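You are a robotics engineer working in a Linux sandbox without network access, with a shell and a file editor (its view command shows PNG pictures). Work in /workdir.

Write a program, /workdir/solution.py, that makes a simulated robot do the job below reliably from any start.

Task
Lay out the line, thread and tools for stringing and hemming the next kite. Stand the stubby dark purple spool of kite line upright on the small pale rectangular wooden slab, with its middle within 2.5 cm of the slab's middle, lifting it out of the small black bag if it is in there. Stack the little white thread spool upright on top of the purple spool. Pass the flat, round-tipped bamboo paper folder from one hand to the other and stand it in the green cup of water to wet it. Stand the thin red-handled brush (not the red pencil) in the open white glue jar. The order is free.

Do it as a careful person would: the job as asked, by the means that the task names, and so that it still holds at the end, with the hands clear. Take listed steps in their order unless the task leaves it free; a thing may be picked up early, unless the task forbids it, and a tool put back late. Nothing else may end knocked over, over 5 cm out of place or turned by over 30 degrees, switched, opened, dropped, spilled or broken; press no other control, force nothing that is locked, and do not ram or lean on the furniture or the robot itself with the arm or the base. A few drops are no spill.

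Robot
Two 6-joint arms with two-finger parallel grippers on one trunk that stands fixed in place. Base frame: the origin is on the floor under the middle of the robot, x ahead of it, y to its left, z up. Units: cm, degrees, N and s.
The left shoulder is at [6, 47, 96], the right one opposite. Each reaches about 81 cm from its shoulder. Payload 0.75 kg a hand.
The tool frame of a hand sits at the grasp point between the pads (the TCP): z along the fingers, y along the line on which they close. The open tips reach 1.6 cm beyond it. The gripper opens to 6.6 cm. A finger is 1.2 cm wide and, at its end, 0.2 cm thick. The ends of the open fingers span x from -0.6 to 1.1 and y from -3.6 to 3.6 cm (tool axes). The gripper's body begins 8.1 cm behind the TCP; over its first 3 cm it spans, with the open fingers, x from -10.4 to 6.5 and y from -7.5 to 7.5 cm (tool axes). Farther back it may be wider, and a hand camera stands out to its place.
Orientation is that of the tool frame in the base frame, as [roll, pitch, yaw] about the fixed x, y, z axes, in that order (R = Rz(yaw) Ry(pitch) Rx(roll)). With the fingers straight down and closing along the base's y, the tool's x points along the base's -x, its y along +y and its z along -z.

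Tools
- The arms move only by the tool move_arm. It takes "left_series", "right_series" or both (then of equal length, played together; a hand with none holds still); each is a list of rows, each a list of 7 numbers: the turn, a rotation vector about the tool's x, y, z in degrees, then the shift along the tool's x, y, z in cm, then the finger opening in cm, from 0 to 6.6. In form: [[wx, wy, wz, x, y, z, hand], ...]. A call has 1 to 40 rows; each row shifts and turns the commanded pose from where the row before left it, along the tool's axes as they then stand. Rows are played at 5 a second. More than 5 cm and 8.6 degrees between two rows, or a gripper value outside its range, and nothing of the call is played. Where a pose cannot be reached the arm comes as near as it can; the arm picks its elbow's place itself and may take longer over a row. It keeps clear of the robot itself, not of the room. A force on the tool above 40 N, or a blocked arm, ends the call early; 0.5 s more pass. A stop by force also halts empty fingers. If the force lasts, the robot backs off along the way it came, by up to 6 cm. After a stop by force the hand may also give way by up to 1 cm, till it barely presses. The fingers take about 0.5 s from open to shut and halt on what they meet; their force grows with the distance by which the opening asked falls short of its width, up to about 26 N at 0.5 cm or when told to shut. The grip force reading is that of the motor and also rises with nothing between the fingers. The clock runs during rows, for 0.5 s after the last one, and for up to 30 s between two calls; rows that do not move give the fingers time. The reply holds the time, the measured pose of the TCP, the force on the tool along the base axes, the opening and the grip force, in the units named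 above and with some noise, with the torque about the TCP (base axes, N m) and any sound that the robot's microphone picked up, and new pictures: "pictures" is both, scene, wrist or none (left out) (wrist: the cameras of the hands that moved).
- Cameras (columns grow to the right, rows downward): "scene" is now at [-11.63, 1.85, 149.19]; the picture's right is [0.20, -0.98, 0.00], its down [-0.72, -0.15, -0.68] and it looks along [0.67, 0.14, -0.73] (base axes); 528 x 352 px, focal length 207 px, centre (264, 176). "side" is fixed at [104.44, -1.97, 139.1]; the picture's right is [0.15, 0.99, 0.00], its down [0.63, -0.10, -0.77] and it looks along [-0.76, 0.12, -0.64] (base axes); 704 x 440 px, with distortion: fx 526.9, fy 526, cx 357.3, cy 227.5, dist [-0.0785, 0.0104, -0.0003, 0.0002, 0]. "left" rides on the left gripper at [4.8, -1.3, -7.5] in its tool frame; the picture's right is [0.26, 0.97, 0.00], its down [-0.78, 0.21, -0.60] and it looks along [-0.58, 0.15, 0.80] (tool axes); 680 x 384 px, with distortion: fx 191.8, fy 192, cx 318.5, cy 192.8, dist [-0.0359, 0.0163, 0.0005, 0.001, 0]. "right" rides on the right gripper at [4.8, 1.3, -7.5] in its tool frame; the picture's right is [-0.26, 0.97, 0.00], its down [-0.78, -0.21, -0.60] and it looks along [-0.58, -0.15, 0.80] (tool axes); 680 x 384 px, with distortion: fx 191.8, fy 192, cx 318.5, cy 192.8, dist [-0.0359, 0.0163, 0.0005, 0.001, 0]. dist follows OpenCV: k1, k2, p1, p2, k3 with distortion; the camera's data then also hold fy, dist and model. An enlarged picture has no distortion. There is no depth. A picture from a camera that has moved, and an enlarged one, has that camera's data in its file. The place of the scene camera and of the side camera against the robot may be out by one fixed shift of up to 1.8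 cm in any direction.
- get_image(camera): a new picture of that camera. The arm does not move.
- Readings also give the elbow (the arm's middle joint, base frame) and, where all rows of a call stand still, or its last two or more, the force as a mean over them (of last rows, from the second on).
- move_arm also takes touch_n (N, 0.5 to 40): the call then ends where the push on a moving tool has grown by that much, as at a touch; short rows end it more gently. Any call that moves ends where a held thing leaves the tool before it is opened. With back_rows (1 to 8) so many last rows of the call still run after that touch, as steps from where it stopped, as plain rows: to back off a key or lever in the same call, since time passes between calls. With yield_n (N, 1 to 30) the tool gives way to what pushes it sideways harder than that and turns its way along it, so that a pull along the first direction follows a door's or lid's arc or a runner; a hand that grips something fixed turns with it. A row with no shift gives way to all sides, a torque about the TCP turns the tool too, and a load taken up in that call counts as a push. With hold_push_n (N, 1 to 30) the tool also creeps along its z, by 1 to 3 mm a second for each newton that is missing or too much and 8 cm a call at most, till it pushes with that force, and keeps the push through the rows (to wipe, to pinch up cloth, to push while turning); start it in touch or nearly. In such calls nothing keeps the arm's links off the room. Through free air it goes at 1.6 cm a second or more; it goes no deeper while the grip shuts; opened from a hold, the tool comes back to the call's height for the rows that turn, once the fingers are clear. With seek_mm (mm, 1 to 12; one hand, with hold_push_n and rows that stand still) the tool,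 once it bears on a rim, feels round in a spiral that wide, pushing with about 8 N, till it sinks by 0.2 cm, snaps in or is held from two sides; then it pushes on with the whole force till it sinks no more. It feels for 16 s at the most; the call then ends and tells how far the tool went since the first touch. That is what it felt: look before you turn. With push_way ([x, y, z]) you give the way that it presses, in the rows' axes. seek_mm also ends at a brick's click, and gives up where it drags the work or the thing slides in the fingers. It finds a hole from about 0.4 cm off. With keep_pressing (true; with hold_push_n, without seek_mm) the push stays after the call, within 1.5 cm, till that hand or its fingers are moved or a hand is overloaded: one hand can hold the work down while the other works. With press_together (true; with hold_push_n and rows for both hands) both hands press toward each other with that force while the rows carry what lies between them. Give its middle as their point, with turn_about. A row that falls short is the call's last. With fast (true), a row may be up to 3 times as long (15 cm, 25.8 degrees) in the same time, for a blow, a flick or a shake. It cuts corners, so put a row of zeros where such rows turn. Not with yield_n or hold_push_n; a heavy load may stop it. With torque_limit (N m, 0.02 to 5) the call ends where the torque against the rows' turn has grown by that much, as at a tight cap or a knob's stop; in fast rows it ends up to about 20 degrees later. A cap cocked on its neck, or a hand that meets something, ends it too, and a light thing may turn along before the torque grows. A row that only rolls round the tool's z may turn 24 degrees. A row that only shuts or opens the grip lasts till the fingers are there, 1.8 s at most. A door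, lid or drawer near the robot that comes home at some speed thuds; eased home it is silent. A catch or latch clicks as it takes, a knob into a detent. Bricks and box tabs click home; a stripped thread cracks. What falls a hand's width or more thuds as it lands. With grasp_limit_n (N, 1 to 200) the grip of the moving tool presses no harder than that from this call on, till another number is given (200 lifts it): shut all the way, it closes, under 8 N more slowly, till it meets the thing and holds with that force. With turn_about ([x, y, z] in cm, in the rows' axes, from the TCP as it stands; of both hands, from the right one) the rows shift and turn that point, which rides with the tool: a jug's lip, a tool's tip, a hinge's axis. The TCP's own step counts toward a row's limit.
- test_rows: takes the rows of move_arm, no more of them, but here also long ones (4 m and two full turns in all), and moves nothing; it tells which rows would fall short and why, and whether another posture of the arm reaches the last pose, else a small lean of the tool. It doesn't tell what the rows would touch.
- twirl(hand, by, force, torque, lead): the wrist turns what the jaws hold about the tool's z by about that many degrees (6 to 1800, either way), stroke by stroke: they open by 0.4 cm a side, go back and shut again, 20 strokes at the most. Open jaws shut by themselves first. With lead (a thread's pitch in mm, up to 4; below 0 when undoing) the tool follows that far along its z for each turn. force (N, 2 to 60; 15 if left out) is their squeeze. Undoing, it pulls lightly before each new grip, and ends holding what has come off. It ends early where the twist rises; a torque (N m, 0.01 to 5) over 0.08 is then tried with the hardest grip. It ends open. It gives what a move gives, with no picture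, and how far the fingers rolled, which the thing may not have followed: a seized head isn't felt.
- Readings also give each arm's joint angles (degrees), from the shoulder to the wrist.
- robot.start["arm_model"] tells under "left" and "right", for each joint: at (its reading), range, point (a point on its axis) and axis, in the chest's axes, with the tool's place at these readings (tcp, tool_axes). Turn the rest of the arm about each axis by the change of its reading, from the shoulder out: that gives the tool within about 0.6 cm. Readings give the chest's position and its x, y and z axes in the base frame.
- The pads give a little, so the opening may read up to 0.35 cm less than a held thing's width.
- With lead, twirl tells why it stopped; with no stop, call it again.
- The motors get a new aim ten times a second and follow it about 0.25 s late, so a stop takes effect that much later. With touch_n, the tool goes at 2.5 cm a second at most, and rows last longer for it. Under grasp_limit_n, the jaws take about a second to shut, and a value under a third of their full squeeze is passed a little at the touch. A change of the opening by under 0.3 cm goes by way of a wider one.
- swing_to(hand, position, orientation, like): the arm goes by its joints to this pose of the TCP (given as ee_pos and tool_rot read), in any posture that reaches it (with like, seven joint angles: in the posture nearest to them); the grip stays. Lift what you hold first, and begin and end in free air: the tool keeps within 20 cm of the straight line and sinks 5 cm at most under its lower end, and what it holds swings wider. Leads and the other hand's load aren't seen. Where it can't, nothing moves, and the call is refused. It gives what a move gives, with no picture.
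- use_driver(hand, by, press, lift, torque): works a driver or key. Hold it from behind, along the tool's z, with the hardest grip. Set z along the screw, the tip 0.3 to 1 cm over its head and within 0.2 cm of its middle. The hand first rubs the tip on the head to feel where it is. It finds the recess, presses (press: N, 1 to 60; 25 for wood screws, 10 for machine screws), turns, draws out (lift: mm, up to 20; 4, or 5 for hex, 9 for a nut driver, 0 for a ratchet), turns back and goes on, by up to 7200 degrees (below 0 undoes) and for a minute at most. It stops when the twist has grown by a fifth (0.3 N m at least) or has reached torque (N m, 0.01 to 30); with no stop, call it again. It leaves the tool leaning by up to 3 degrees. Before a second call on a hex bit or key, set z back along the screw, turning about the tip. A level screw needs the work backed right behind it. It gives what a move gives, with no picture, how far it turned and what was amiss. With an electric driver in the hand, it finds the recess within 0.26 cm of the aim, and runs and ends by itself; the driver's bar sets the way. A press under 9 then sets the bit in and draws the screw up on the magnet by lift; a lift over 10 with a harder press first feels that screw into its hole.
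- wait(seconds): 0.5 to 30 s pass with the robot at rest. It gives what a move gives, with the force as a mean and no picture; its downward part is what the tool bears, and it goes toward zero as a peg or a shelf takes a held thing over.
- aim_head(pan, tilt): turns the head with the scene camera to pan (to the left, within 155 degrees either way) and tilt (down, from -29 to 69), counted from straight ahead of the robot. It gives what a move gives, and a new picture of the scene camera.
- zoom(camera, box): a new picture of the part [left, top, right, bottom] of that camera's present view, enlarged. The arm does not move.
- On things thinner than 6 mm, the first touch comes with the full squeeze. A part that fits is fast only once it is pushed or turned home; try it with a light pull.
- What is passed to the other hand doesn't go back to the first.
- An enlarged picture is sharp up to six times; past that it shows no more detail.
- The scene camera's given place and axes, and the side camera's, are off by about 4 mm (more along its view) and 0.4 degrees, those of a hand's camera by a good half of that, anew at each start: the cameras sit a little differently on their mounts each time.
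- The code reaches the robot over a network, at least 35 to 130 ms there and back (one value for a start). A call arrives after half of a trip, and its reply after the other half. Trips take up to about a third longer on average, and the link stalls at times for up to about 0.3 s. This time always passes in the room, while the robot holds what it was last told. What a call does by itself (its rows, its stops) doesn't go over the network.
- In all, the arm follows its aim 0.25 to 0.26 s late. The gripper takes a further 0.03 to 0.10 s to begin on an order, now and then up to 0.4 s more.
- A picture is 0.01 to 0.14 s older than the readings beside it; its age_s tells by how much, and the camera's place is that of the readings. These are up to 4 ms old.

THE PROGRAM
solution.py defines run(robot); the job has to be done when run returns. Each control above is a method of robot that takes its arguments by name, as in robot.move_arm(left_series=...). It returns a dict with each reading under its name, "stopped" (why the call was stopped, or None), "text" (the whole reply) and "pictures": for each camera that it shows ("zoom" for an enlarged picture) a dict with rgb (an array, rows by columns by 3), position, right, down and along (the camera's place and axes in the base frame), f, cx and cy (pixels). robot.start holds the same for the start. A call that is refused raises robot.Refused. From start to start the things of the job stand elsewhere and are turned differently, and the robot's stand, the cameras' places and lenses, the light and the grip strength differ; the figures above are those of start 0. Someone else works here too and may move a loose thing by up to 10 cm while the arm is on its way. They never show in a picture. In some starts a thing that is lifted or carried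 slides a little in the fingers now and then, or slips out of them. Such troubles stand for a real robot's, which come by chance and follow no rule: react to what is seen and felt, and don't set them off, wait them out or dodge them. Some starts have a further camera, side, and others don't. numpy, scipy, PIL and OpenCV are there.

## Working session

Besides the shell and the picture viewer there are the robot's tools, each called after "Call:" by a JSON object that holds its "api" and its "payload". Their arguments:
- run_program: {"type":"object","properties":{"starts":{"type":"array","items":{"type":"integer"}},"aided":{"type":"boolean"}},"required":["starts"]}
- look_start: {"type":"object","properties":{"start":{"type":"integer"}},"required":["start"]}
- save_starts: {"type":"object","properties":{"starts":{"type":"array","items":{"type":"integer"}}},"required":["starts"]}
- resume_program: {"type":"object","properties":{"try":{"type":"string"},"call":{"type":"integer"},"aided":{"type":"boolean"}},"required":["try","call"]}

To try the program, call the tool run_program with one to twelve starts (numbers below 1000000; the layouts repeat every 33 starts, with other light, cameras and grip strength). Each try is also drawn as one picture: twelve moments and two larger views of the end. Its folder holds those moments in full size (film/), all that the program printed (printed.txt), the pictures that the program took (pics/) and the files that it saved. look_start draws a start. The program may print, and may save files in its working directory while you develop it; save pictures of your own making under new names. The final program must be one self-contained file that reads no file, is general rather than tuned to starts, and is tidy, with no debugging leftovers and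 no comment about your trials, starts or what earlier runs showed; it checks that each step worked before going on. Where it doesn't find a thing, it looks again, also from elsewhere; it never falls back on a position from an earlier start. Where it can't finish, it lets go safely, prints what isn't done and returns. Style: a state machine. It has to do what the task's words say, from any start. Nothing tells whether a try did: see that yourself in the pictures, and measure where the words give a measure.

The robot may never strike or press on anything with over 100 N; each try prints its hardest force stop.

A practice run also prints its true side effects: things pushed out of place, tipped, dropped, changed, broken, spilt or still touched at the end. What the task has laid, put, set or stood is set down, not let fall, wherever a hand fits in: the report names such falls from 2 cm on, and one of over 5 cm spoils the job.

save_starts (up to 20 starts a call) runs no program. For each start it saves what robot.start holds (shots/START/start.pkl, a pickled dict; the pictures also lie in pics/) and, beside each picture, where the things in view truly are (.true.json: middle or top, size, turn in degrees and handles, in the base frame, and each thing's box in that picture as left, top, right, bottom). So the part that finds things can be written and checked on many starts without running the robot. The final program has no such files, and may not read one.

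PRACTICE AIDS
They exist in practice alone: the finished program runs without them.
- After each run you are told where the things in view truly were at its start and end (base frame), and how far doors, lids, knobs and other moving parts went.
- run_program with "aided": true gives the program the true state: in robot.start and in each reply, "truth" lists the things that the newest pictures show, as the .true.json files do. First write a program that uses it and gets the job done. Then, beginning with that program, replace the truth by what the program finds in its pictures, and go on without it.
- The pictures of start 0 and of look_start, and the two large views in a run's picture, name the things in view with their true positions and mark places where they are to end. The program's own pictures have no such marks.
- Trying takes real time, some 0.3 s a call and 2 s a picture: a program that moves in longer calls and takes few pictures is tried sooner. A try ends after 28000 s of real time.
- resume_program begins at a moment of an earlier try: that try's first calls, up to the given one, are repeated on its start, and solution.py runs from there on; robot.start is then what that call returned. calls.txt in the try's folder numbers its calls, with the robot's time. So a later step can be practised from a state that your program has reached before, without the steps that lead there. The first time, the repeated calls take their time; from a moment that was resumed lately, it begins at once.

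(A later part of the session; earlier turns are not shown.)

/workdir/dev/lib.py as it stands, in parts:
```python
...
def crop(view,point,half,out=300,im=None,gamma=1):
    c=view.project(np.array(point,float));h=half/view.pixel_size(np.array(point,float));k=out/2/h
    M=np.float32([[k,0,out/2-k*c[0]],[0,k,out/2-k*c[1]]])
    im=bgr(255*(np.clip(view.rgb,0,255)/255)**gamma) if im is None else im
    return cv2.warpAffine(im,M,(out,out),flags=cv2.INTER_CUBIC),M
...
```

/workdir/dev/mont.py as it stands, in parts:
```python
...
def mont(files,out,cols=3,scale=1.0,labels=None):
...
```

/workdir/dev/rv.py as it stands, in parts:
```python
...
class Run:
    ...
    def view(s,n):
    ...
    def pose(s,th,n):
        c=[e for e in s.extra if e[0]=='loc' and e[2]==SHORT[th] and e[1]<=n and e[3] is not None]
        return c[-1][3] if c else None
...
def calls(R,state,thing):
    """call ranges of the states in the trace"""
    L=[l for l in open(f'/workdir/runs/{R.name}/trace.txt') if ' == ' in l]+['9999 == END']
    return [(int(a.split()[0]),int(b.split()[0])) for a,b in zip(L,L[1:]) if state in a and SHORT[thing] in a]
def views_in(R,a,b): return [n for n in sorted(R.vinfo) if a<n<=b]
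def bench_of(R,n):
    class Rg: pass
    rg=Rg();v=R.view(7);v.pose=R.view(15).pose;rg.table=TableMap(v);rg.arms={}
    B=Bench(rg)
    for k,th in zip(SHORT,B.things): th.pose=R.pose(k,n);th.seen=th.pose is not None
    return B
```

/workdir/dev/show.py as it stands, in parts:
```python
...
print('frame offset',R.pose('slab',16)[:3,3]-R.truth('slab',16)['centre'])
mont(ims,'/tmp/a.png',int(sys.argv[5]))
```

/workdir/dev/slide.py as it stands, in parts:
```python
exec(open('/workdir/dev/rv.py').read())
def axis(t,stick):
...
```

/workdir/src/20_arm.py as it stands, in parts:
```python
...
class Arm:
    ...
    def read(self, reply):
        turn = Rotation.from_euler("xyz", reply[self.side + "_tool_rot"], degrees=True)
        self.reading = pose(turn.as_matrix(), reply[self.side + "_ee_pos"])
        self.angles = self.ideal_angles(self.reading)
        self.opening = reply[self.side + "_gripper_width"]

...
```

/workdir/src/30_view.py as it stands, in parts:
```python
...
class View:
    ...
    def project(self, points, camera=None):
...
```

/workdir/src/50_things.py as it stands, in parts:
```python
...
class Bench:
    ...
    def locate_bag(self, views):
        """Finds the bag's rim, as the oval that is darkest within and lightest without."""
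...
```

Call:
{"api": "run_program", "payload": {"starts": [134,139,142,156,157,150,153,138], "aided": true}}

```text
start 134: the program ran to its end; ended at 54 s after 38 calls; force stops 0; side effects: line spool is still touched; picture: runs/009_start134/film.png
truly, at the start (base frame, cm): line spool middle [57.5, -20.0, 73.8], turned -80.0 degrees; dye sample board middle [41.8, -4.4, 72.2], turned 179.0 degrees; thread spool middle [31.9, 2.9, 73.9], turned 161.0 degrees; bamboo paper folder middle [42.2, -23.0, 72.1], turned -116.0 degrees; rinse cup middle [39.4, 27.7, 76.1], turned -119.0 degrees; glue brush middle [49.7, 8.5, 72.1], turned -17.0 degrees; glue jar middle [50.9, 26.1, 76.4], turned -173.0 degrees; paper offcut middle [53.5, -15.8, 72.0], its own corners [[49.9, -14.4, 71.8], [51.0, -17.0, 71.8], [54.4, -17.3, 72.1], [56.8, -14.5, 71.8]], 100% lying open; paper offcut middle [54.0, -8.7, 72.0], its own corners [[51.8, -4.8, 71.8], [52.8, -10.0, 72.2], [55.7, -13.0, 71.8], [54.9, -2.6, 71.8]], 100% lying open; small open bag middle [55.5, -22.8, 73.4]; paper offcut middle [60.2, -2.0, 71.9], its own corners [[58.2, -0.7, 72.3], [58.5, -4.4, 71.9], [61.7, -5.5, 71.8], [61.8, 0.4, 71.8]], 100% lying open; paper offcut middle [57.2, -5.3, 71.9], its own corners [[55.0, -2.3, 71.8], [51.9, -4.6, 71.8], [60.8, -8.6, 71.8], [60.5, -5.3, 71.8]], 100% lying open; paper offcut middle [57.3, -13.5, 72.0], its own corners [[55.2, -12.7, 71.9], [55.7, -13.7, 71.9], [59.5, -15.0, 71.8], [58.1, -12.8, 71.8]], 100% lying open; paper offcut middle [59.7, -11.4, 72.0], its own corners [[59.2, -8.9, 71.8], [58.3, -13.0, 71.8], [60.8, -12.3, 72.0], [60.9, -10.3, 71.8]], 100% lying open
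truly, at the end (base frame, cm): line spool middle [57.7, -18.7, 80.3], turned -80.0 degrees; dye sample board middle [41.8, -4.4, 72.2], turned 179.0 degrees; thread spool middle [31.9, 2.9, 73.9], turned 161.0 degrees; bamboo paper folder middle [42.2, -23.0, 72.1], turned -116.0 degrees; rinse cup middle [39.4, 27.7, 76.1], turned -119.0 degrees; glue brush middle [49.7, 8.5, 72.1], turned -17.0 degrees; glue jar middle [50.9, 26.1, 76.4], turned -173.0 degrees; small open bag middle [55.9, -22.0, 73.4]; paper offcut middle [57.3, -13.5, 72.0], its own corners [[55.2, -12.6, 71.9], [55.7, -13.6, 71.9], [59.4, -15.0, 71.8], [58.1, -12.8, 71.8]], 100% lying open; paper offcut middle [53.4, -14.5, 72.0], its own corners [[49.9, -12.9, 71.8], [50.8, -15.5, 71.8], [54.2, -16.1, 72.1], [56.8, -13.5, 71.8]], 100% lying open; paper offcut middle [59.7, -11.4, 72.0], its own corners [[59.2, -8.9, 71.8], [58.3, -13.0, 71.8], [60.8, -12.3, 72.0], [60.9, -10.3, 71.8]], 100% lying open; paper offcut middle [54.0, -8.7, 72.0], its own corners [[51.8, -4.8, 71.8], [52.8, -10.0, 72.2], [55.7, -13.0, 71.8], [54.9, -2.6, 71.8]], 100% lying open; paper offcut middle [57.2, -5.3, 71.9], its own corners [[55.0, -2.3, 71.8], [51.9, -4.6, 71.8], [60.8, -8.6, 71.8], [60.5, -5.3, 71.8]], 100% lying open; paper offcut middle [60.2, -2.0, 71.9], its own corners [[58.2, -0.7, 72.3], [58.5, -4.4, 71.9], [61.7, -5.5, 71.8], [61.8, 0.4, 71.8]], 100% lying open; paper strip middle [73.3, -30.0, 72.0], its own corners [[64.8, -28.2, 72.0], [65.1, -30.7, 72.0], [82.0, -31.1, 72.0], [81.3, -29.0, 72.0]], 100% lying open; paper scrap middle [76.3, 13.3, 72.1], its own corners [[75.0, 13.7, 72.0], [76.5, 12.0, 72.0], [77.4, 12.6, 72.0], [76.2, 14.7, 72.0]], 100% lying open
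bag [0.40 0.80 0.00] tilt 7

start 139: the program ran to its end; ended at 75 s after 62 calls; force stops 0; side effects: line spool is still touched; picture: runs/009_start139/film.png
truly, at the start (base frame, cm): line spool middle [67.5, -16.2, 73.9], turned 174.0 degrees; dye sample board middle [52.0, -3.4, 72.2], turned -135.0 degrees; thread spool middle [37.2, -10.6, 73.9], turned 56.0 degrees; bamboo paper folder middle [39.9, -26.8, 72.1], turned 162.0 degrees; rinse cup middle [48.5, 33.4, 76.1], turned 165.0 degrees; glue brush middle [49.1, 9.1, 72.1], turned -178.0 degrees; glue jar middle [67.0, 20.5, 76.4], turned 75.0 degrees
truly, at the end (base frame, cm): line spool middle [66.0, -12.3, 79.9], turned 176.0 degrees; dye sample board middle [52.0, -3.4, 72.2], turned -135.0 degrees; thread spool middle [37.2, -10.6, 73.9], turned 56.0 degrees; bamboo paper folder middle [39.9, -26.8, 72.1], turned 162.0 degrees; rinse cup middle [48.5, 33.4, 76.1], turned 165.0 degrees; glue brush middle [49.1, 9.1, 72.1], turned -178.0 degrees; glue jar middle [67.0, 20.5, 76.4], turned 75.0 degrees; small open bag middle [66.5, -10.9, 73.8]; paper offcut middle [63.7, -9.0, 72.1], its own corners [[59.8, -8.8, 72.3], [61.9, -7.0, 72.5], [65.1, -8.0, 72.1], [66.2, -11.6, 71.9]], 100% lying open; paper offcut middle [63.2, -6.8, 72.0], its own corners [[61.4, -2.6, 72.1], [61.8, -7.9, 72.0], [64.5, -11.3, 71.8], [64.6, -0.8, 72.2]], 100% lying open; paper offcut middle [66.9, -4.6, 71.9], its own corners [[64.1, -2.2, 71.8], [61.6, -5.1, 71.8], [71.2, -7.0, 71.8], [70.2, -3.8, 71.9]], 100% lying open; paper offcut middle [70.2, -1.9, 71.9], its own corners [[68.2, -0.5, 72.3], [68.3, -4.2, 71.9], [71.5, -5.5, 71.8], [71.8, 0.5, 71.8]], 100% lying open;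 paper strip middle [83.3, -30.0, 72.0], its own corners [[74.8, -28.2, 72.0], [75.1, -30.7, 72.0], [92.0, -31.1, 72.0], [91.3, -29.0, 72.0]], 100% lying open; paper scrap middle [86.3, 13.3, 72.1], its own corners [[85.0, 13.7, 72.0], [86.5, 12.0, 72.0], [87.4, 12.6, 72.0], [86.2, 14.7, 72.0]], 100% lying open
Setback: the fingers missed the purple spool
bag [-2.00  3.10 -0.10] tilt 31

start 142: the program ran to its end; ended at 72 s after 48 calls; force stops 0; side effects: black bag was pushed out of place; line spool is still touched; black bag is still touched; line spool does not stay where it was left; picture: runs/009_start142/film.png
truly, at the start (base frame, cm): line spool middle [47.0, -22.6, 73.8], turned 80.0 degrees; dye sample board middle [40.7, -4.7, 72.2], turned 80.0 degrees; thread spool middle [26.4, -5.6, 73.9], turned 169.0 degrees; bamboo paper folder middle [37.1, -28.4, 72.1], turned 179.0 degrees; rinse cup middle [44.3, 18.3, 76.1], turned 13.0 degrees; glue brush middle [28.0, 15.3, 72.1], turned -116.0 degrees; glue jar middle [52.5, 7.6, 76.4], turned -16.0 degrees; paper offcut middle [54.0, -8.7, 72.0], its own corners [[51.8, -4.8, 71.8], [52.8, -10.0, 72.2], [55.7, -13.0, 71.8], [54.9, -2.6, 71.8]], 100% lying open; paper offcut middle [57.2, -5.3, 71.9], its own corners [[55.0, -2.3, 71.8], [51.9, -4.6, 71.8], [60.8, -8.6, 71.8], [60.5, -5.3, 71.8]], 100% lying open; paper offcut middle [60.2, -2.0, 71.9], its own corners [[58.2, -0.7, 72.3], [58.5, -4.4, 71.9], [61.7, -5.5, 71.8], [61.8, 0.4, 71.8]], 100% lying open; paper offcut middle [53.5, -15.8, 72.0], its own corners [[49.9, -14.4, 71.8], [51.0, -17.0, 71.8], [54.4, -17.3, 72.1], [56.8, -14.5, 71.8]], 100% lying open; paper offcut middle [57.3, -13.5, 72.0], its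 own corners [[55.2, -12.7, 71.9], [55.7, -13.7, 71.9], [59.5, -15.0, 71.8], [58.1, -12.8, 71.8]], 100% lying open; paper offcut middle [59.7, -11.4, 72.0], its own corners [[59.2, -8.9, 71.8], [58.3, -13.0, 71.8], [60.8, -12.3, 72.0], [60.9, -10.3, 71.8]], 100% lying open; small open bag middle [52.9, -23.3, 73.7]
truly, at the end (base frame, cm): line spool middle [46.2, -22.3, 88.8], turned 81.0 degrees; dye sample board middle [40.7, -4.7, 72.2], turned 80.0 degrees; thread spool middle [26.4, -5.6, 73.9], turned 169.0 degrees; bamboo paper folder middle [37.1, -28.4, 72.1], turned 179.0 degrees; rinse cup middle [44.3, 18.3, 76.1], turned 13.0 degrees; glue brush middle [28.0, 15.3, 72.1], turned -116.0 degrees; glue jar middle [52.5, 7.6, 76.4], turned -16.0 degrees; small open bag middle [51.9, -22.9, 85.6]; paper offcut middle [53.5, -15.8, 72.0], its own corners [[49.9, -14.4, 71.8], [51.0, -17.0, 71.8], [54.4, -17.3, 72.1], [56.8, -14.5, 71.8]], 100% lying open; paper offcut middle [57.3, -13.5, 72.0], its own corners [[55.2, -12.7, 71.9], [55.7, -13.7, 71.9], [59.5, -15.0, 71.8], [58.1, -12.8, 71.8]], 100% lying open; paper offcut middle [54.0, -8.7, 72.0], its own corners [[51.8, -4.8, 71.8], [52.8, -10.0, 72.2], [55.7, -13.0, 71.8], [54.9, -2.6, 71.8]], 100% lying open; paper offcut middle [59.7, -11.4, 72.0], its own corners [[59.2, -8.9, 71.8], [58.3, -13.0, 71.8], [60.8, -12.3, 72.0], [60.9, -10.3, 71.8]], 100% lying open; paper offcut middle [57.2, -5.3, 71.9], its own corners [[55.0, -2.3, 71.8], [51.9, -4.6, 71.8], [60.8, -8.6, 71.8], [60.5, -5.3, 71.8]], 100% lying open; paper offcut middle [60.2, -2.0, 71.9], its own corners [[58.2, -0.7, 72.3], [58.5, -4.4, 71.9], [61.7, -5.5, 71.8], [61.8, 0.4, 71.8]], 100% lying open; paper strip middle [73.3, -30.0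, 72.0], its own corners [[64.8, -28.2, 72.0], [65.1, -30.7, 72.0], [82.0, -31.1, 72.0], [81.3, -29.0, 72.0]], 100% lying open
bag [-1.00  0.40 11.90] tilt 2

start 156: the program ran to its end; ended at 63 s after 39 calls; force stops 0; side effects: line spool is still touched; picture: runs/009_start156/film.png
truly, at the start (base frame, cm): line spool middle [53.1, -26.6, 73.8], turned 78.0 degrees; dye sample board middle [34.6, -12.3, 72.2], turned -105.0 degrees; thread spool middle [32.3, 0.1, 73.9], turned -167.0 degrees; bamboo paper folder middle [25.4, -33.9, 72.1], turned -6.0 degrees; rinse cup middle [25.5, 21.0, 76.1], turned 159.0 degrees; glue brush middle [39.4, 10.8, 72.1], turned -93.0 degrees; glue jar middle [50.2, 7.3, 76.4], turned 43.0 degrees; paper offcut middle [48.5, -20.8, 72.0], its own corners [[44.9, -19.4, 71.8], [46.0, -22.0, 71.8], [49.4, -22.3, 72.1], [51.8, -19.5, 71.8]], 100% lying open; paper offcut middle [49.0, -13.7, 72.0], its own corners [[46.8, -9.8, 71.8], [47.8, -15.0, 72.2], [50.7, -18.0, 71.8], [49.9, -7.6, 71.8]], 100% lying open; small open bag middle [54.4, -28.8, 74.0]; paper offcut middle [52.3, -18.5, 72.0], its own corners [[50.2, -17.7, 71.9], [50.7, -18.7, 71.9], [54.5, -20.0, 71.8], [53.1, -17.8, 71.8]], 100% lying open; paper offcut middle [52.2, -10.3, 71.9], its own corners [[50.0, -7.3, 71.8], [46.9, -9.6, 71.8], [55.8, -13.6, 71.8], [55.5, -10.3, 71.8]], 100% lying open; paper offcut middle [55.2, -7.0, 71.9], its own corners [[53.2, -5.7, 72.3], [53.5, -9.4, 71.9], [56.7, -10.5, 71.8], [56.8, -4.6, 71.8]], 100% lying open; paper offcut middle [54.7, -16.4, 72.0], its own corners [[54.2, -13.9, 71.8], [53.3, -18.0, 71.8], [55.8, -17.3, 72.0], [55.9, -15.3, 71.8]], 100% lying open
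truly, at the end (base frame, cm): line spool middle [53.0, -27.3, 81.2], turned 77.0 degrees; dye sample board middle [34.6, -12.3, 72.2], turned -105.0 degrees; thread spool middle [32.3, 0.1, 73.9], turned -167.0 degrees; bamboo paper folder middle [25.4, -33.9, 72.1], turned -6.0 degrees; rinse cup middle [25.5, 21.0, 76.1], turned 159.0 degrees; glue brush middle [39.4, 10.8, 72.1], turned -93.0 degrees; glue jar middle [50.2, 7.3, 76.4], turned 43.0 degrees; small open bag middle [54.4, -29.3, 73.5]; paper offcut middle [48.5, -20.8, 72.0], its own corners [[44.9, -19.4, 71.8], [46.0, -22.0, 71.8], [49.4, -22.3, 72.1], [51.8, -19.5, 71.8]], 100% lying open; paper offcut middle [52.3, -18.5, 72.0], its own corners [[50.2, -17.7, 71.9], [50.7, -18.7, 71.9], [54.5, -20.0, 71.8], [53.1, -17.8, 71.8]], 100% lying open; paper offcut middle [54.7, -16.4, 72.0], its own corners [[54.2, -13.9, 71.8], [53.3, -18.0, 71.8], [55.8, -17.3, 72.0], [55.9, -15.3, 71.8]], 100% lying open; paper offcut middle [49.0, -13.7, 72.0], its own corners [[46.8, -9.8, 71.8], [47.8, -15.0, 72.2], [50.7, -18.0, 71.8], [49.9, -7.6, 71.8]], 100% lying open; paper strip middle [68.3, -35.0, 72.0], its own corners [[59.8, -33.2, 72.0], [60.1, -35.7, 72.0], [77.0, -36.1, 72.0], [76.3, -34.0, 72.0]], 100% lying open; paper offcut middle [52.2, -10.3, 71.9], its own corners [[50.0, -7.3, 71.8], [46.9, -9.6, 71.8], [55.8, -13.6, 71.8], [55.5, -10.3, 71.8]], 100% lying open; paper offcut middle [55.2, -7.0, 71.9], its own corners [[53.2, -5.7, 72.3], [53.5, -9.4, 71.9], [56.7, -10.5, 71.8], [56.8, -4.6, 71.8]], 100% lying open; paper scrap middle [71.3, 8.3, 72.1], its own corners [[70.0, 8.7, 72.0], [71.5, 7.0, 72.0], [72.4, 7.6, 72.0], [71.2, 9.7, 72.0]], 100% lying open
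bag [ 0.00 -0.50 -0.50] tilt 8

start 157: the program ran to its end; ended at 69 s after 47 calls; force stops 0; side effects: black bag was pushed out of place; line spool is still touched; line spool does not stay where it was left; picture: runs/009_start157/film.png
truly, at the start (base frame, cm): line spool middle [52.1, -29.1, 73.8], turned -119.0 degrees; dye sample board middle [38.4, -3.7, 72.2], turned -178.0 degrees; thread spool middle [26.1, -7.0, 73.9], turned -82.0 degrees; bamboo paper folder middle [28.0, -21.0, 72.1], turned -93.0 degrees; rinse cup middle [32.7, 32.2, 76.1], turned 26.0 degrees; glue brush middle [27.4, 10.6, 72.1], turned -67.0 degrees; glue jar middle [55.3, 25.3, 76.4], turned -158.0 degrees; paper offcut middle [54.0, -8.7, 72.0], its own corners [[51.8, -4.8, 71.8], [52.8, -10.0, 72.2], [55.7, -13.0, 71.8], [54.9, -2.6, 71.8]], 100% lying open; paper offcut middle [57.2, -5.3, 71.9], its own corners [[55.0, -2.3, 71.8], [51.9, -4.6, 71.8], [60.8, -8.6, 71.8], [60.5, -5.3, 71.8]], 100% lying open; paper offcut middle [60.2, -2.0, 71.9], its own corners [[58.2, -0.7, 72.3], [58.5, -4.4, 71.9], [61.7, -5.5, 71.8], [61.8, 0.4, 71.8]], 100% lying open; paper offcut middle [53.5, -15.8, 72.0], its own corners [[49.9, -14.4, 71.8], [51.0, -17.0, 71.8], [54.4, -17.3, 72.1], [56.8, -14.5, 71.8]], 100% lying open; small open bag middle [56.1, -23.5, 73.7]; paper offcut middle [57.3, -13.5, 72.0], its own corners [[55.2, -12.7, 71.9], [55.7, -13.7, 71.9], [59.5, -15.0, 71.8], [58.1, -12.8, 71.8]], 100% lying open; paper offcut middle [59.7, -11.4, 72.0], its own corners [[59.2, -8.9, 71.8], [58.3, -13.0, 71.8], [60.8, -12.3, 72.0], [60.9, -10.3, 71.8]], 100% lying open
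truly, at the end (base frame, cm): line spool middle [51.6, -30.2, 88.3], turned -119.0 degrees; dye sample board middle [38.4, -3.7, 72.2], turned -178.0 degrees; thread spool middle [26.1, -7.0, 73.9], turned -82.0 degrees; bamboo paper folder middle [28.0, -21.0, 72.1], turned -93.0 degrees; rinse cup middle [32.7, 32.2, 76.1], turned 26.0 degrees; glue brush middle [27.4, 10.6, 72.1], turned -67.0 degrees; glue jar middle [55.3, 25.3, 76.4], turned -158.0 degrees; small open bag middle [55.4, -25.1, 84.5]; paper offcut middle [53.5, -15.8, 72.0], its own corners [[49.9, -14.4, 71.8], [51.0, -17.0, 71.8], [54.4, -17.3, 72.1], [56.8, -14.5, 71.8]], 100% lying open; paper offcut middle [57.3, -13.5, 72.0], its own corners [[55.2, -12.7, 71.9], [55.7, -13.7, 71.9], [59.5, -15.0, 71.8], [58.1, -12.8, 71.8]], 100% lying open; paper offcut middle [59.7, -11.4, 72.0], its own corners [[59.2, -8.9, 71.8], [58.3, -13.0, 71.8], [60.8, -12.3, 72.0], [60.9, -10.3, 71.8]], 100% lying open; paper strip middle [73.3, -30.0, 72.0], its own corners [[64.8, -28.2, 72.0], [65.1, -30.7, 72.0], [82.0, -31.1, 72.0], [81.3, -29.0, 72.0]], 100% lying open; paper offcut middle [54.0, -8.7, 72.0], its own corners [[51.8, -4.8, 71.8], [52.8, -10.0, 72.2], [55.7, -13.0, 71.8], [54.9, -2.6, 71.8]], 100% lying open; paper offcut middle [57.2, -5.3, 71.9], its own corners [[55.0, -2.3, 71.8], [51.9, -4.6, 71.8], [60.8, -8.6, 71.8], [60.5, -5.3, 71.8]], 100% lying open; paper offcut middle [60.2, -2.0, 71.9], its own corners [[58.2, -0.7, 72.3], [58.5, -4.4, 71.9], [61.7, -5.5, 71.8], [61.8, 0.4, 71.8]], 100% lying open
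bag [-0.70 -1.60 10.80] tilt 10

start 150: the program ran to its end; ended at 58 s after 38 calls; force stops 0; side effects: line spool is still touched; picture: runs/009_start150/film.png
truly, at the start (base frame, cm): line spool middle [51.8, -26.2, 73.8], turned -39.0 degrees; dye sample board middle [33.7, -4.0, 72.2], turned 1.0 degrees; thread spool middle [22.7, -10.6, 73.9], turned 87.0 degrees; bamboo paper folder middle [33.3, -19.7, 72.1], turned 142.0 degrees; rinse cup middle [25.2, 24.1, 76.1], turned 12.0 degrees; glue brush middle [27.7, 8.8, 72.1], turned -9.0 degrees; glue jar middle [53.4, 8.9, 76.4], turned 138.0 degrees; small open bag middle [50.5, -22.8, 73.4]; paper offcut middle [49.0, -8.7, 72.0], its own corners [[46.8, -4.8, 71.8], [47.8, -10.0, 72.2], [50.7, -13.0, 71.8], [49.9, -2.6, 71.8]], 100% lying open; paper offcut middle [48.5, -15.8, 72.0], its own corners [[44.9, -14.4, 71.8], [46.0, -17.0, 71.8], [49.4, -17.3, 72.1], [51.8, -14.5, 71.8]], 100% lying open; paper offcut middle [52.2, -5.3, 71.9], its own corners [[50.0, -2.3, 71.8], [46.9, -4.6, 71.8], [55.8, -8.6, 71.8], [55.5, -5.3, 71.8]], 100% lying open; paper offcut middle [55.2, -2.0, 71.9], its own corners [[53.2, -0.7, 72.3], [53.5, -4.4, 71.9], [56.7, -5.5, 71.8], [56.8, 0.4, 71.8]], 100% lying open; paper offcut middle [52.3, -13.5, 72.0], its own corners [[50.2, -12.7, 71.9], [50.7, -13.7, 71.9], [54.5, -15.0, 71.8], [53.1, -12.8, 71.8]], 100% lying open; paper offcut middle [54.7, -11.4, 72.0], its own corners [[54.2, -8.9, 71.8], [53.3, -13.0, 71.8], [55.8, -12.3, 72.0], [55.9, -10.3, 71.8]], 100% lying open
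truly, at the end (base frame, cm): line spool middle [52.1, -27.8, 81.2], turned -39.0 degrees; dye sample board middle [33.7, -4.0, 72.2], turned 1.0 degrees; thread spool middle [22.7, -10.6, 73.9], turned 87.0 degrees; bamboo paper folder middle [33.3, -19.7, 72.1], turned 142.0 degrees; rinse cup middle [25.2, 24.1, 76.1], turned 12.0 degrees; glue brush middle [27.7, 8.8, 72.1], turned -9.0 degrees; glue jar middle [53.4, 8.9, 76.4], turned 138.0 degrees; small open bag middle [50.8, -24.2, 73.4]; paper offcut middle [48.5, -15.8, 72.0], its own corners [[44.9, -14.4, 71.8], [46.0, -17.0, 71.8], [49.4, -17.3, 72.1], [51.8, -14.5, 71.8]], 100% lying open; paper offcut middle [52.3, -13.5, 72.0], its own corners [[50.2, -12.7, 71.9], [50.7, -13.7, 71.9], [54.5, -15.0, 71.8], [53.1, -12.8, 71.8]], 100% lying open; paper strip middle [68.3, -30.0, 72.0], its own corners [[59.8, -28.2, 72.0], [60.1, -30.7, 72.0], [77.0, -31.1, 72.0], [76.3, -29.0, 72.0]], 100% lying open; paper offcut middle [54.7, -11.4, 72.0], its own corners [[54.2, -8.9, 71.8], [53.3, -13.0, 71.8], [55.8, -12.3, 72.0], [55.9, -10.3, 71.8]], 100% lying open; paper offcut middle [49.0, -8.7, 72.0], its own corners [[46.8, -4.8, 71.8], [47.8, -10.0, 72.2], [50.7, -13.0, 71.8], [49.9, -2.6, 71.8]], 100% lying open; paper offcut middle [52.2, -5.3, 71.9], its own corners [[50.0, -2.3, 71.8], [46.9, -4.6, 71.8], [55.8, -8.6, 71.8], [55.5, -5.3, 71.8]], 100% lying open; paper offcut middle [55.2, -2.0, 71.9], its own corners [[53.2, -0.7, 72.3], [53.5, -4.4, 71.9], [56.7, -5.5, 71.8], [56.8, 0.4, 71.8]], 100% lying open
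bag [ 0.30 -1.40  0.00] tilt 0

start 153: the program ran to its end; ended at 69 s after 47 calls; force stops 0; side effects: black bag was pushed out of place; line spool is still touched; black bag is still touched; line spool does not stay where it was left; picture: runs/009_start153/film.png
truly, at the start (base frame, cm): line spool middle [52.5, -24.9, 73.8], turned 20.0 degrees; dye sample board middle [42.0, -5.6, 72.2], turned -96.0 degrees; thread spool middle [26.1, -12.6, 73.9], turned -90.0 degrees; bamboo paper folder middle [35.6, -22.2, 72.1], turned -177.0 degrees; rinse cup middle [42.2, 26.7, 76.1], turned 92.0 degrees; glue brush middle [44.1, 14.3, 72.1], turned -173.0 degrees; glue jar middle [57.0, 25.7, 76.4], turned 19.0 degrees; paper offcut middle [53.5, -15.8, 72.0], its own corners [[49.9, -14.4, 71.8], [51.0, -17.0, 71.8], [54.4, -17.3, 72.1], [56.8, -14.5, 71.8]], 100% lying open; small open bag middle [55.5, -22.8, 73.4]; paper offcut middle [54.0, -8.7, 72.0], its own corners [[51.8, -4.8, 71.8], [52.8, -10.0, 72.2], [55.7, -13.0, 71.8], [54.9, -2.6, 71.8]], 100% lying open; paper offcut middle [57.3, -13.5, 72.0], its own corners [[55.2, -12.7, 71.9], [55.7, -13.7, 71.9], [59.5, -15.0, 71.8], [58.1, -12.8, 71.8]], 100% lying open; paper offcut middle [57.2, -5.3, 71.9], its own corners [[55.0, -2.3, 71.8], [51.9, -4.6, 71.8], [60.8, -8.6, 71.8], [60.5, -5.3, 71.8]], 100% lying open
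truly, at the end (base frame, cm): line spool middle [54.1, -23.6, 88.6], turned 17.0 degrees; dye sample board middle [42.0, -5.6, 72.2], turned -96.0 degrees; thread spool middle [26.1, -12.6, 73.9], turned -90.0 degrees; bamboo paper folder middle [35.6, -22.2, 72.1], turned -177.0 degrees; rinse cup middle [42.2, 26.7, 76.1], turned 92.0 degrees; glue brush middle [44.1, 14.3, 72.1], turned -173.0 degrees; glue jar middle [57.0, 25.7, 76.4], turned 19.0 degrees; small open bag middle [54.1, -24.9, 83.0]; paper offcut middle [53.5, -15.8, 72.0], its own corners [[49.9, -14.4, 71.8], [51.0, -17.0, 71.8], [54.4, -17.3, 72.1], [56.8, -14.5, 71.8]], 100% lying open; paper offcut middle [57.3, -13.5, 72.0], its own corners [[55.2, -12.7, 71.9], [55.7, -13.7, 71.9], [59.5, -15.0, 71.8], [58.1, -12.8, 71.8]], 100% lying open; paper offcut middle [59.7, -11.4, 72.0], its own corners [[59.2, -8.9, 71.8], [58.3, -13.0, 71.8], [60.8, -12.3, 72.0], [60.9, -10.3, 71.8]], 100% lying open; paper offcut middle [54.0, -8.7, 72.0], its own corners [[51.8, -4.8, 71.8], [52.8, -10.0, 72.2], [55.7, -13.0, 71.8], [54.9, -2.6, 71.8]], 100% lying open; paper offcut middle [57.2, -5.3, 71.9], its own corners [[55.0, -2.3, 71.8], [51.9, -4.6, 71.8], [60.8, -8.6, 71.8], [60.5, -5.3, 71.8]], 100% lying open; paper strip middle [73.3, -30.0, 72.0], its own corners [[64.8, -28.2, 72.0], [65.1, -30.7, 72.0], [82.0, -31.1, 72.0], [81.3, -29.0, 72.0]], 100% lying open; paper offcut middle [60.2, -2.0, 71.9], its own corners [[58.2, -0.7, 72.3], [58.5, -4.4, 71.9], [61.7, -5.5, 71.8], [61.8, 0.4, 71.8]], 100% lying open
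bag [-1.40 -2.10  9.60] tilt 10

start 138: the program ran to its end; ended at 63 s after 45 calls; force stops 0; side effects: black bag was pushed out of place; line spool is still touched; picture: runs/009_start138/film.png
truly, at the start (base frame, cm): line spool middle [57.5, -30.2, 73.8], turned -149.0 degrees; dye sample board middle [45.0, -7.1, 72.2], turned 140.0 degrees; thread spool middle [31.6, -16.6, 73.9], turned -9.0 degrees; bamboo paper folder middle [43.6, -26.8, 72.1], turned 156.0 degrees; rinse cup middle [38.8, 28.8, 76.1], turned -107.0 degrees; glue brush middle [41.8, 15.8, 72.1], turned -41.0 degrees; glue jar middle [65.3, 17.8, 76.4], turned -117.0 degrees; paper offcut middle [58.5, -20.8, 72.0], its own corners [[54.9, -19.4, 71.8], [56.0, -22.0, 71.8], [59.4, -22.3, 72.1], [61.8, -19.5, 71.8]], 100% lying open; paper offcut middle [59.0, -13.7, 72.0], its own corners [[56.8, -9.8, 71.8], [57.8, -15.0, 72.2], [60.7, -18.0, 71.8], [59.9, -7.6, 71.8]], 100% lying open
truly, at the end (base frame, cm): line spool middle [58.4, -29.6, 84.8], turned -149.0 degrees; dye sample board middle [45.0, -7.1, 72.2], turned 140.0 degrees; thread spool middle [31.6, -16.6, 73.9], turned -9.0 degrees; bamboo paper folder middle [43.6, -26.8, 72.1], turned 156.0 degrees; rinse cup middle [38.8, 28.8, 76.1], turned -107.0 degrees; glue brush middle [41.8, 15.8, 72.1], turned -41.0 degrees; glue jar middle [65.3, 17.8, 76.4], turned -117.0 degrees; small open bag middle [56.4, -32.3, 73.3]; paper offcut middle [58.5, -20.8, 72.0], its own corners [[54.9, -19.4, 71.8], [56.0, -22.0, 71.8], [59.4, -22.3, 72.1], [61.8, -19.5, 71.8]], 100% lying open; paper offcut middle [62.3, -18.5, 72.0], its own corners [[60.2, -17.7, 71.9], [60.7, -18.7, 71.9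], [64.5, -19.9, 71.8], [63.1, -17.8, 71.8]], 100% lying open; paper offcut middle [64.7, -16.4, 72.0], its own corners [[64.2, -13.9, 71.8], [63.3, -18.0, 71.8], [65.8, -17.3, 72.0], [65.9, -15.3, 71.8]], 100% lying open; paper offcut middle [59.0, -13.7, 72.0], its own corners [[56.8, -9.8, 71.8], [57.8, -15.0, 72.2], [60.7, -18.0, 71.8], [59.9, -7.6, 71.8]], 100% lying open; paper offcut middle [62.2, -10.3, 71.9], its own corners [[60.0, -7.3, 71.8], [56.9, -9.5, 71.8], [65.8, -13.6, 71.8], [65.5, -10.3, 71.8]], 100% lying open; paper strip middle [78.3, -35.0, 72.0], its own corners [[69.8, -33.2, 72.0], [70.1, -35.7, 72.0], [87.0, -36.1, 72.0], [86.3, -34.0, 72.0]], 100% lying open; paper offcut middle [65.2, -7.0, 71.9], its own corners [[63.2, -5.7, 72.3], [63.5, -9.4, 71.9], [66.7, -10.5, 71.8], [66.8, -4.5, 71.8]], 100% lying open
bag [-4.10 -4.50 -0.10] tilt 6
```

```bash
cd /workdir && for s in 134 150 139 138; do grep -A40 -m1 "PICK purple" runs/009_start$s/trace.txt | grep -E "grip right [04]|move right [23]|PRINT|refit" | cut -c1-170; grep -m1 -B4 bag runs/009_start$s/trace.txt | grep -E "purple|bag"; done; cat > /tmp/t.py <<'E'
exec(open('/workdir/dev/rv.py').read())
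ims=[]
for nm in sys.argv[1:]:
    R=Run(nm);a,b=calls(R,'PICK','purple')[-1];B=bench_of(R,16);B.locate_bag([R.view(n) for n in (15,10,11)])
    for i,n in enumerate([15]+views_in(R,a,b)[:1]+views_in(R,b,999)[:4]):
        v=R.view(n);im,M=crop(v,R.pose('purple',n+1)[:3,3]-(2*Z if i>1 else 0),8.5,265,gamma=.6)
        if i<2: p=v.project(B.bag);cv2.polylines(im,[np.int32(np.c_[p,np.ones(len(p))]@M.T)],True,(0,255,0),1,cv2.LINE_AA)
        cv2.putText(im,f'{nm[-3:]} {n}',(3,14),0,.45,(0,255,255),1,cv2.LINE_AA);ims.append(im)
mont(ims,'/tmp/a.png',6)
E
python3 /tmp/t.py 009_start142 009_start157 009_start153 009_start138 009_start134
```

```text
 34   move right 2 [ 57.15 -21.55  76.52] tilt 8 head -120 err [ 0.01  0.07 -0.08] slack 14 
 35   grip right 4.02
 36   move right 3 [ 57.78 -20.10  84.42] tilt 8 head -120 err [-0.31 -0.05 -1.52] slack 16 HELD [ 0.04  0.04 -0.02] 1/1 BAG [0.40 0.80 0.00]
 38   refit 0.66 [ 0.10 -0.09  0.06 -0.13 -0.25  0.05] w 4.02 HELD [-0.03  0.10 -0.08] 2/1
 38 PRINT bag [0.40 0.80 0.00] tilt 7
 15   loc purple spool True 0.59 [ 57.48 -21.22  73.80] ax[0.00 0.00 1.00] 
 15   bag [ 54.39 -26.63  74.30]
 34   move right 2 [ 50.85 -25.75  76.50] tilt 0 head -90 err [0.19 0.00 0.13] slack 26 
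 35   grip right 4.03
 36   move right 3 [ 51.15 -27.30  84.53] tilt 0 head -90 err [ 0.01 -0.09 -0.62] slack 34 HELD [-0.13 -0.05 -0.01] 0/1 BAG [ 0.30 -1.40  0.00]
 38   refit 0.61 [-0.10 -0.12  0.16 -0.05 -0.13 -0.06] w 4.03 HELD [-0.07  0.08 -0.18] 0/1
 38 PRINT bag [ 0.30 -1.40  0.00] tilt 0
 15   loc purple spool True 0.68 [ 50.73 -25.53  73.80] ax[0.00 0.00 1.00] 
 15   bag [ 49.81 -19.45  74.30]
 35   grip right 4.96
 36   move right 2 [ 68.21 -17.32  76.71] tilt 32 head 30 err [0.37 0.25 1.04] slack 5 
 39   grip right 0.0
 39 PRINT Setback: the fingers missed the purple spool
 15   loc purple spool True 0.30 [ 68.58 -17.10  73.80] ax[0.00 0.00 1.00] 
 15   bag [ 69.98 -14.61  74.30]
 35   grip right 4.99
 36   move right 2 [ 57.46 -30.75  76.61] tilt 8 head 30 err [-0.14 -0.11 -0.18] slack 23 
 39   grip right 4.06
 40   move right 3 [ 58.97 -30.01  84.70] tilt 8 head 30 err [-0.26 -0.05 -1.10] slack 26 HELD [-0.14 -0.23  0.03] 1/1 BAG [-0.90 -1.30  3.10]
 42   refit 0.43 [ 0.03  0.05  0.07 -0.58 -0.44 -0.05] w 4.06 HELD [-0.21 -0.25 -0.20] 1/1
 45   refit 0.58 [-0.08 -0.06 -0.17 -0.08  0.35  0.50] w 4.06 HELD [-0.12 -0.13  0.05] 2/2
 45 PRINT bag [-4.10 -4.50 -0.10] tilt 6
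 15   loc purple spool True 0.66 [ 57.41 -30.80  73.80] ax[0.00 0.00 1.00] 
 15   bag [ 60.62 -28.68  74.30]
```

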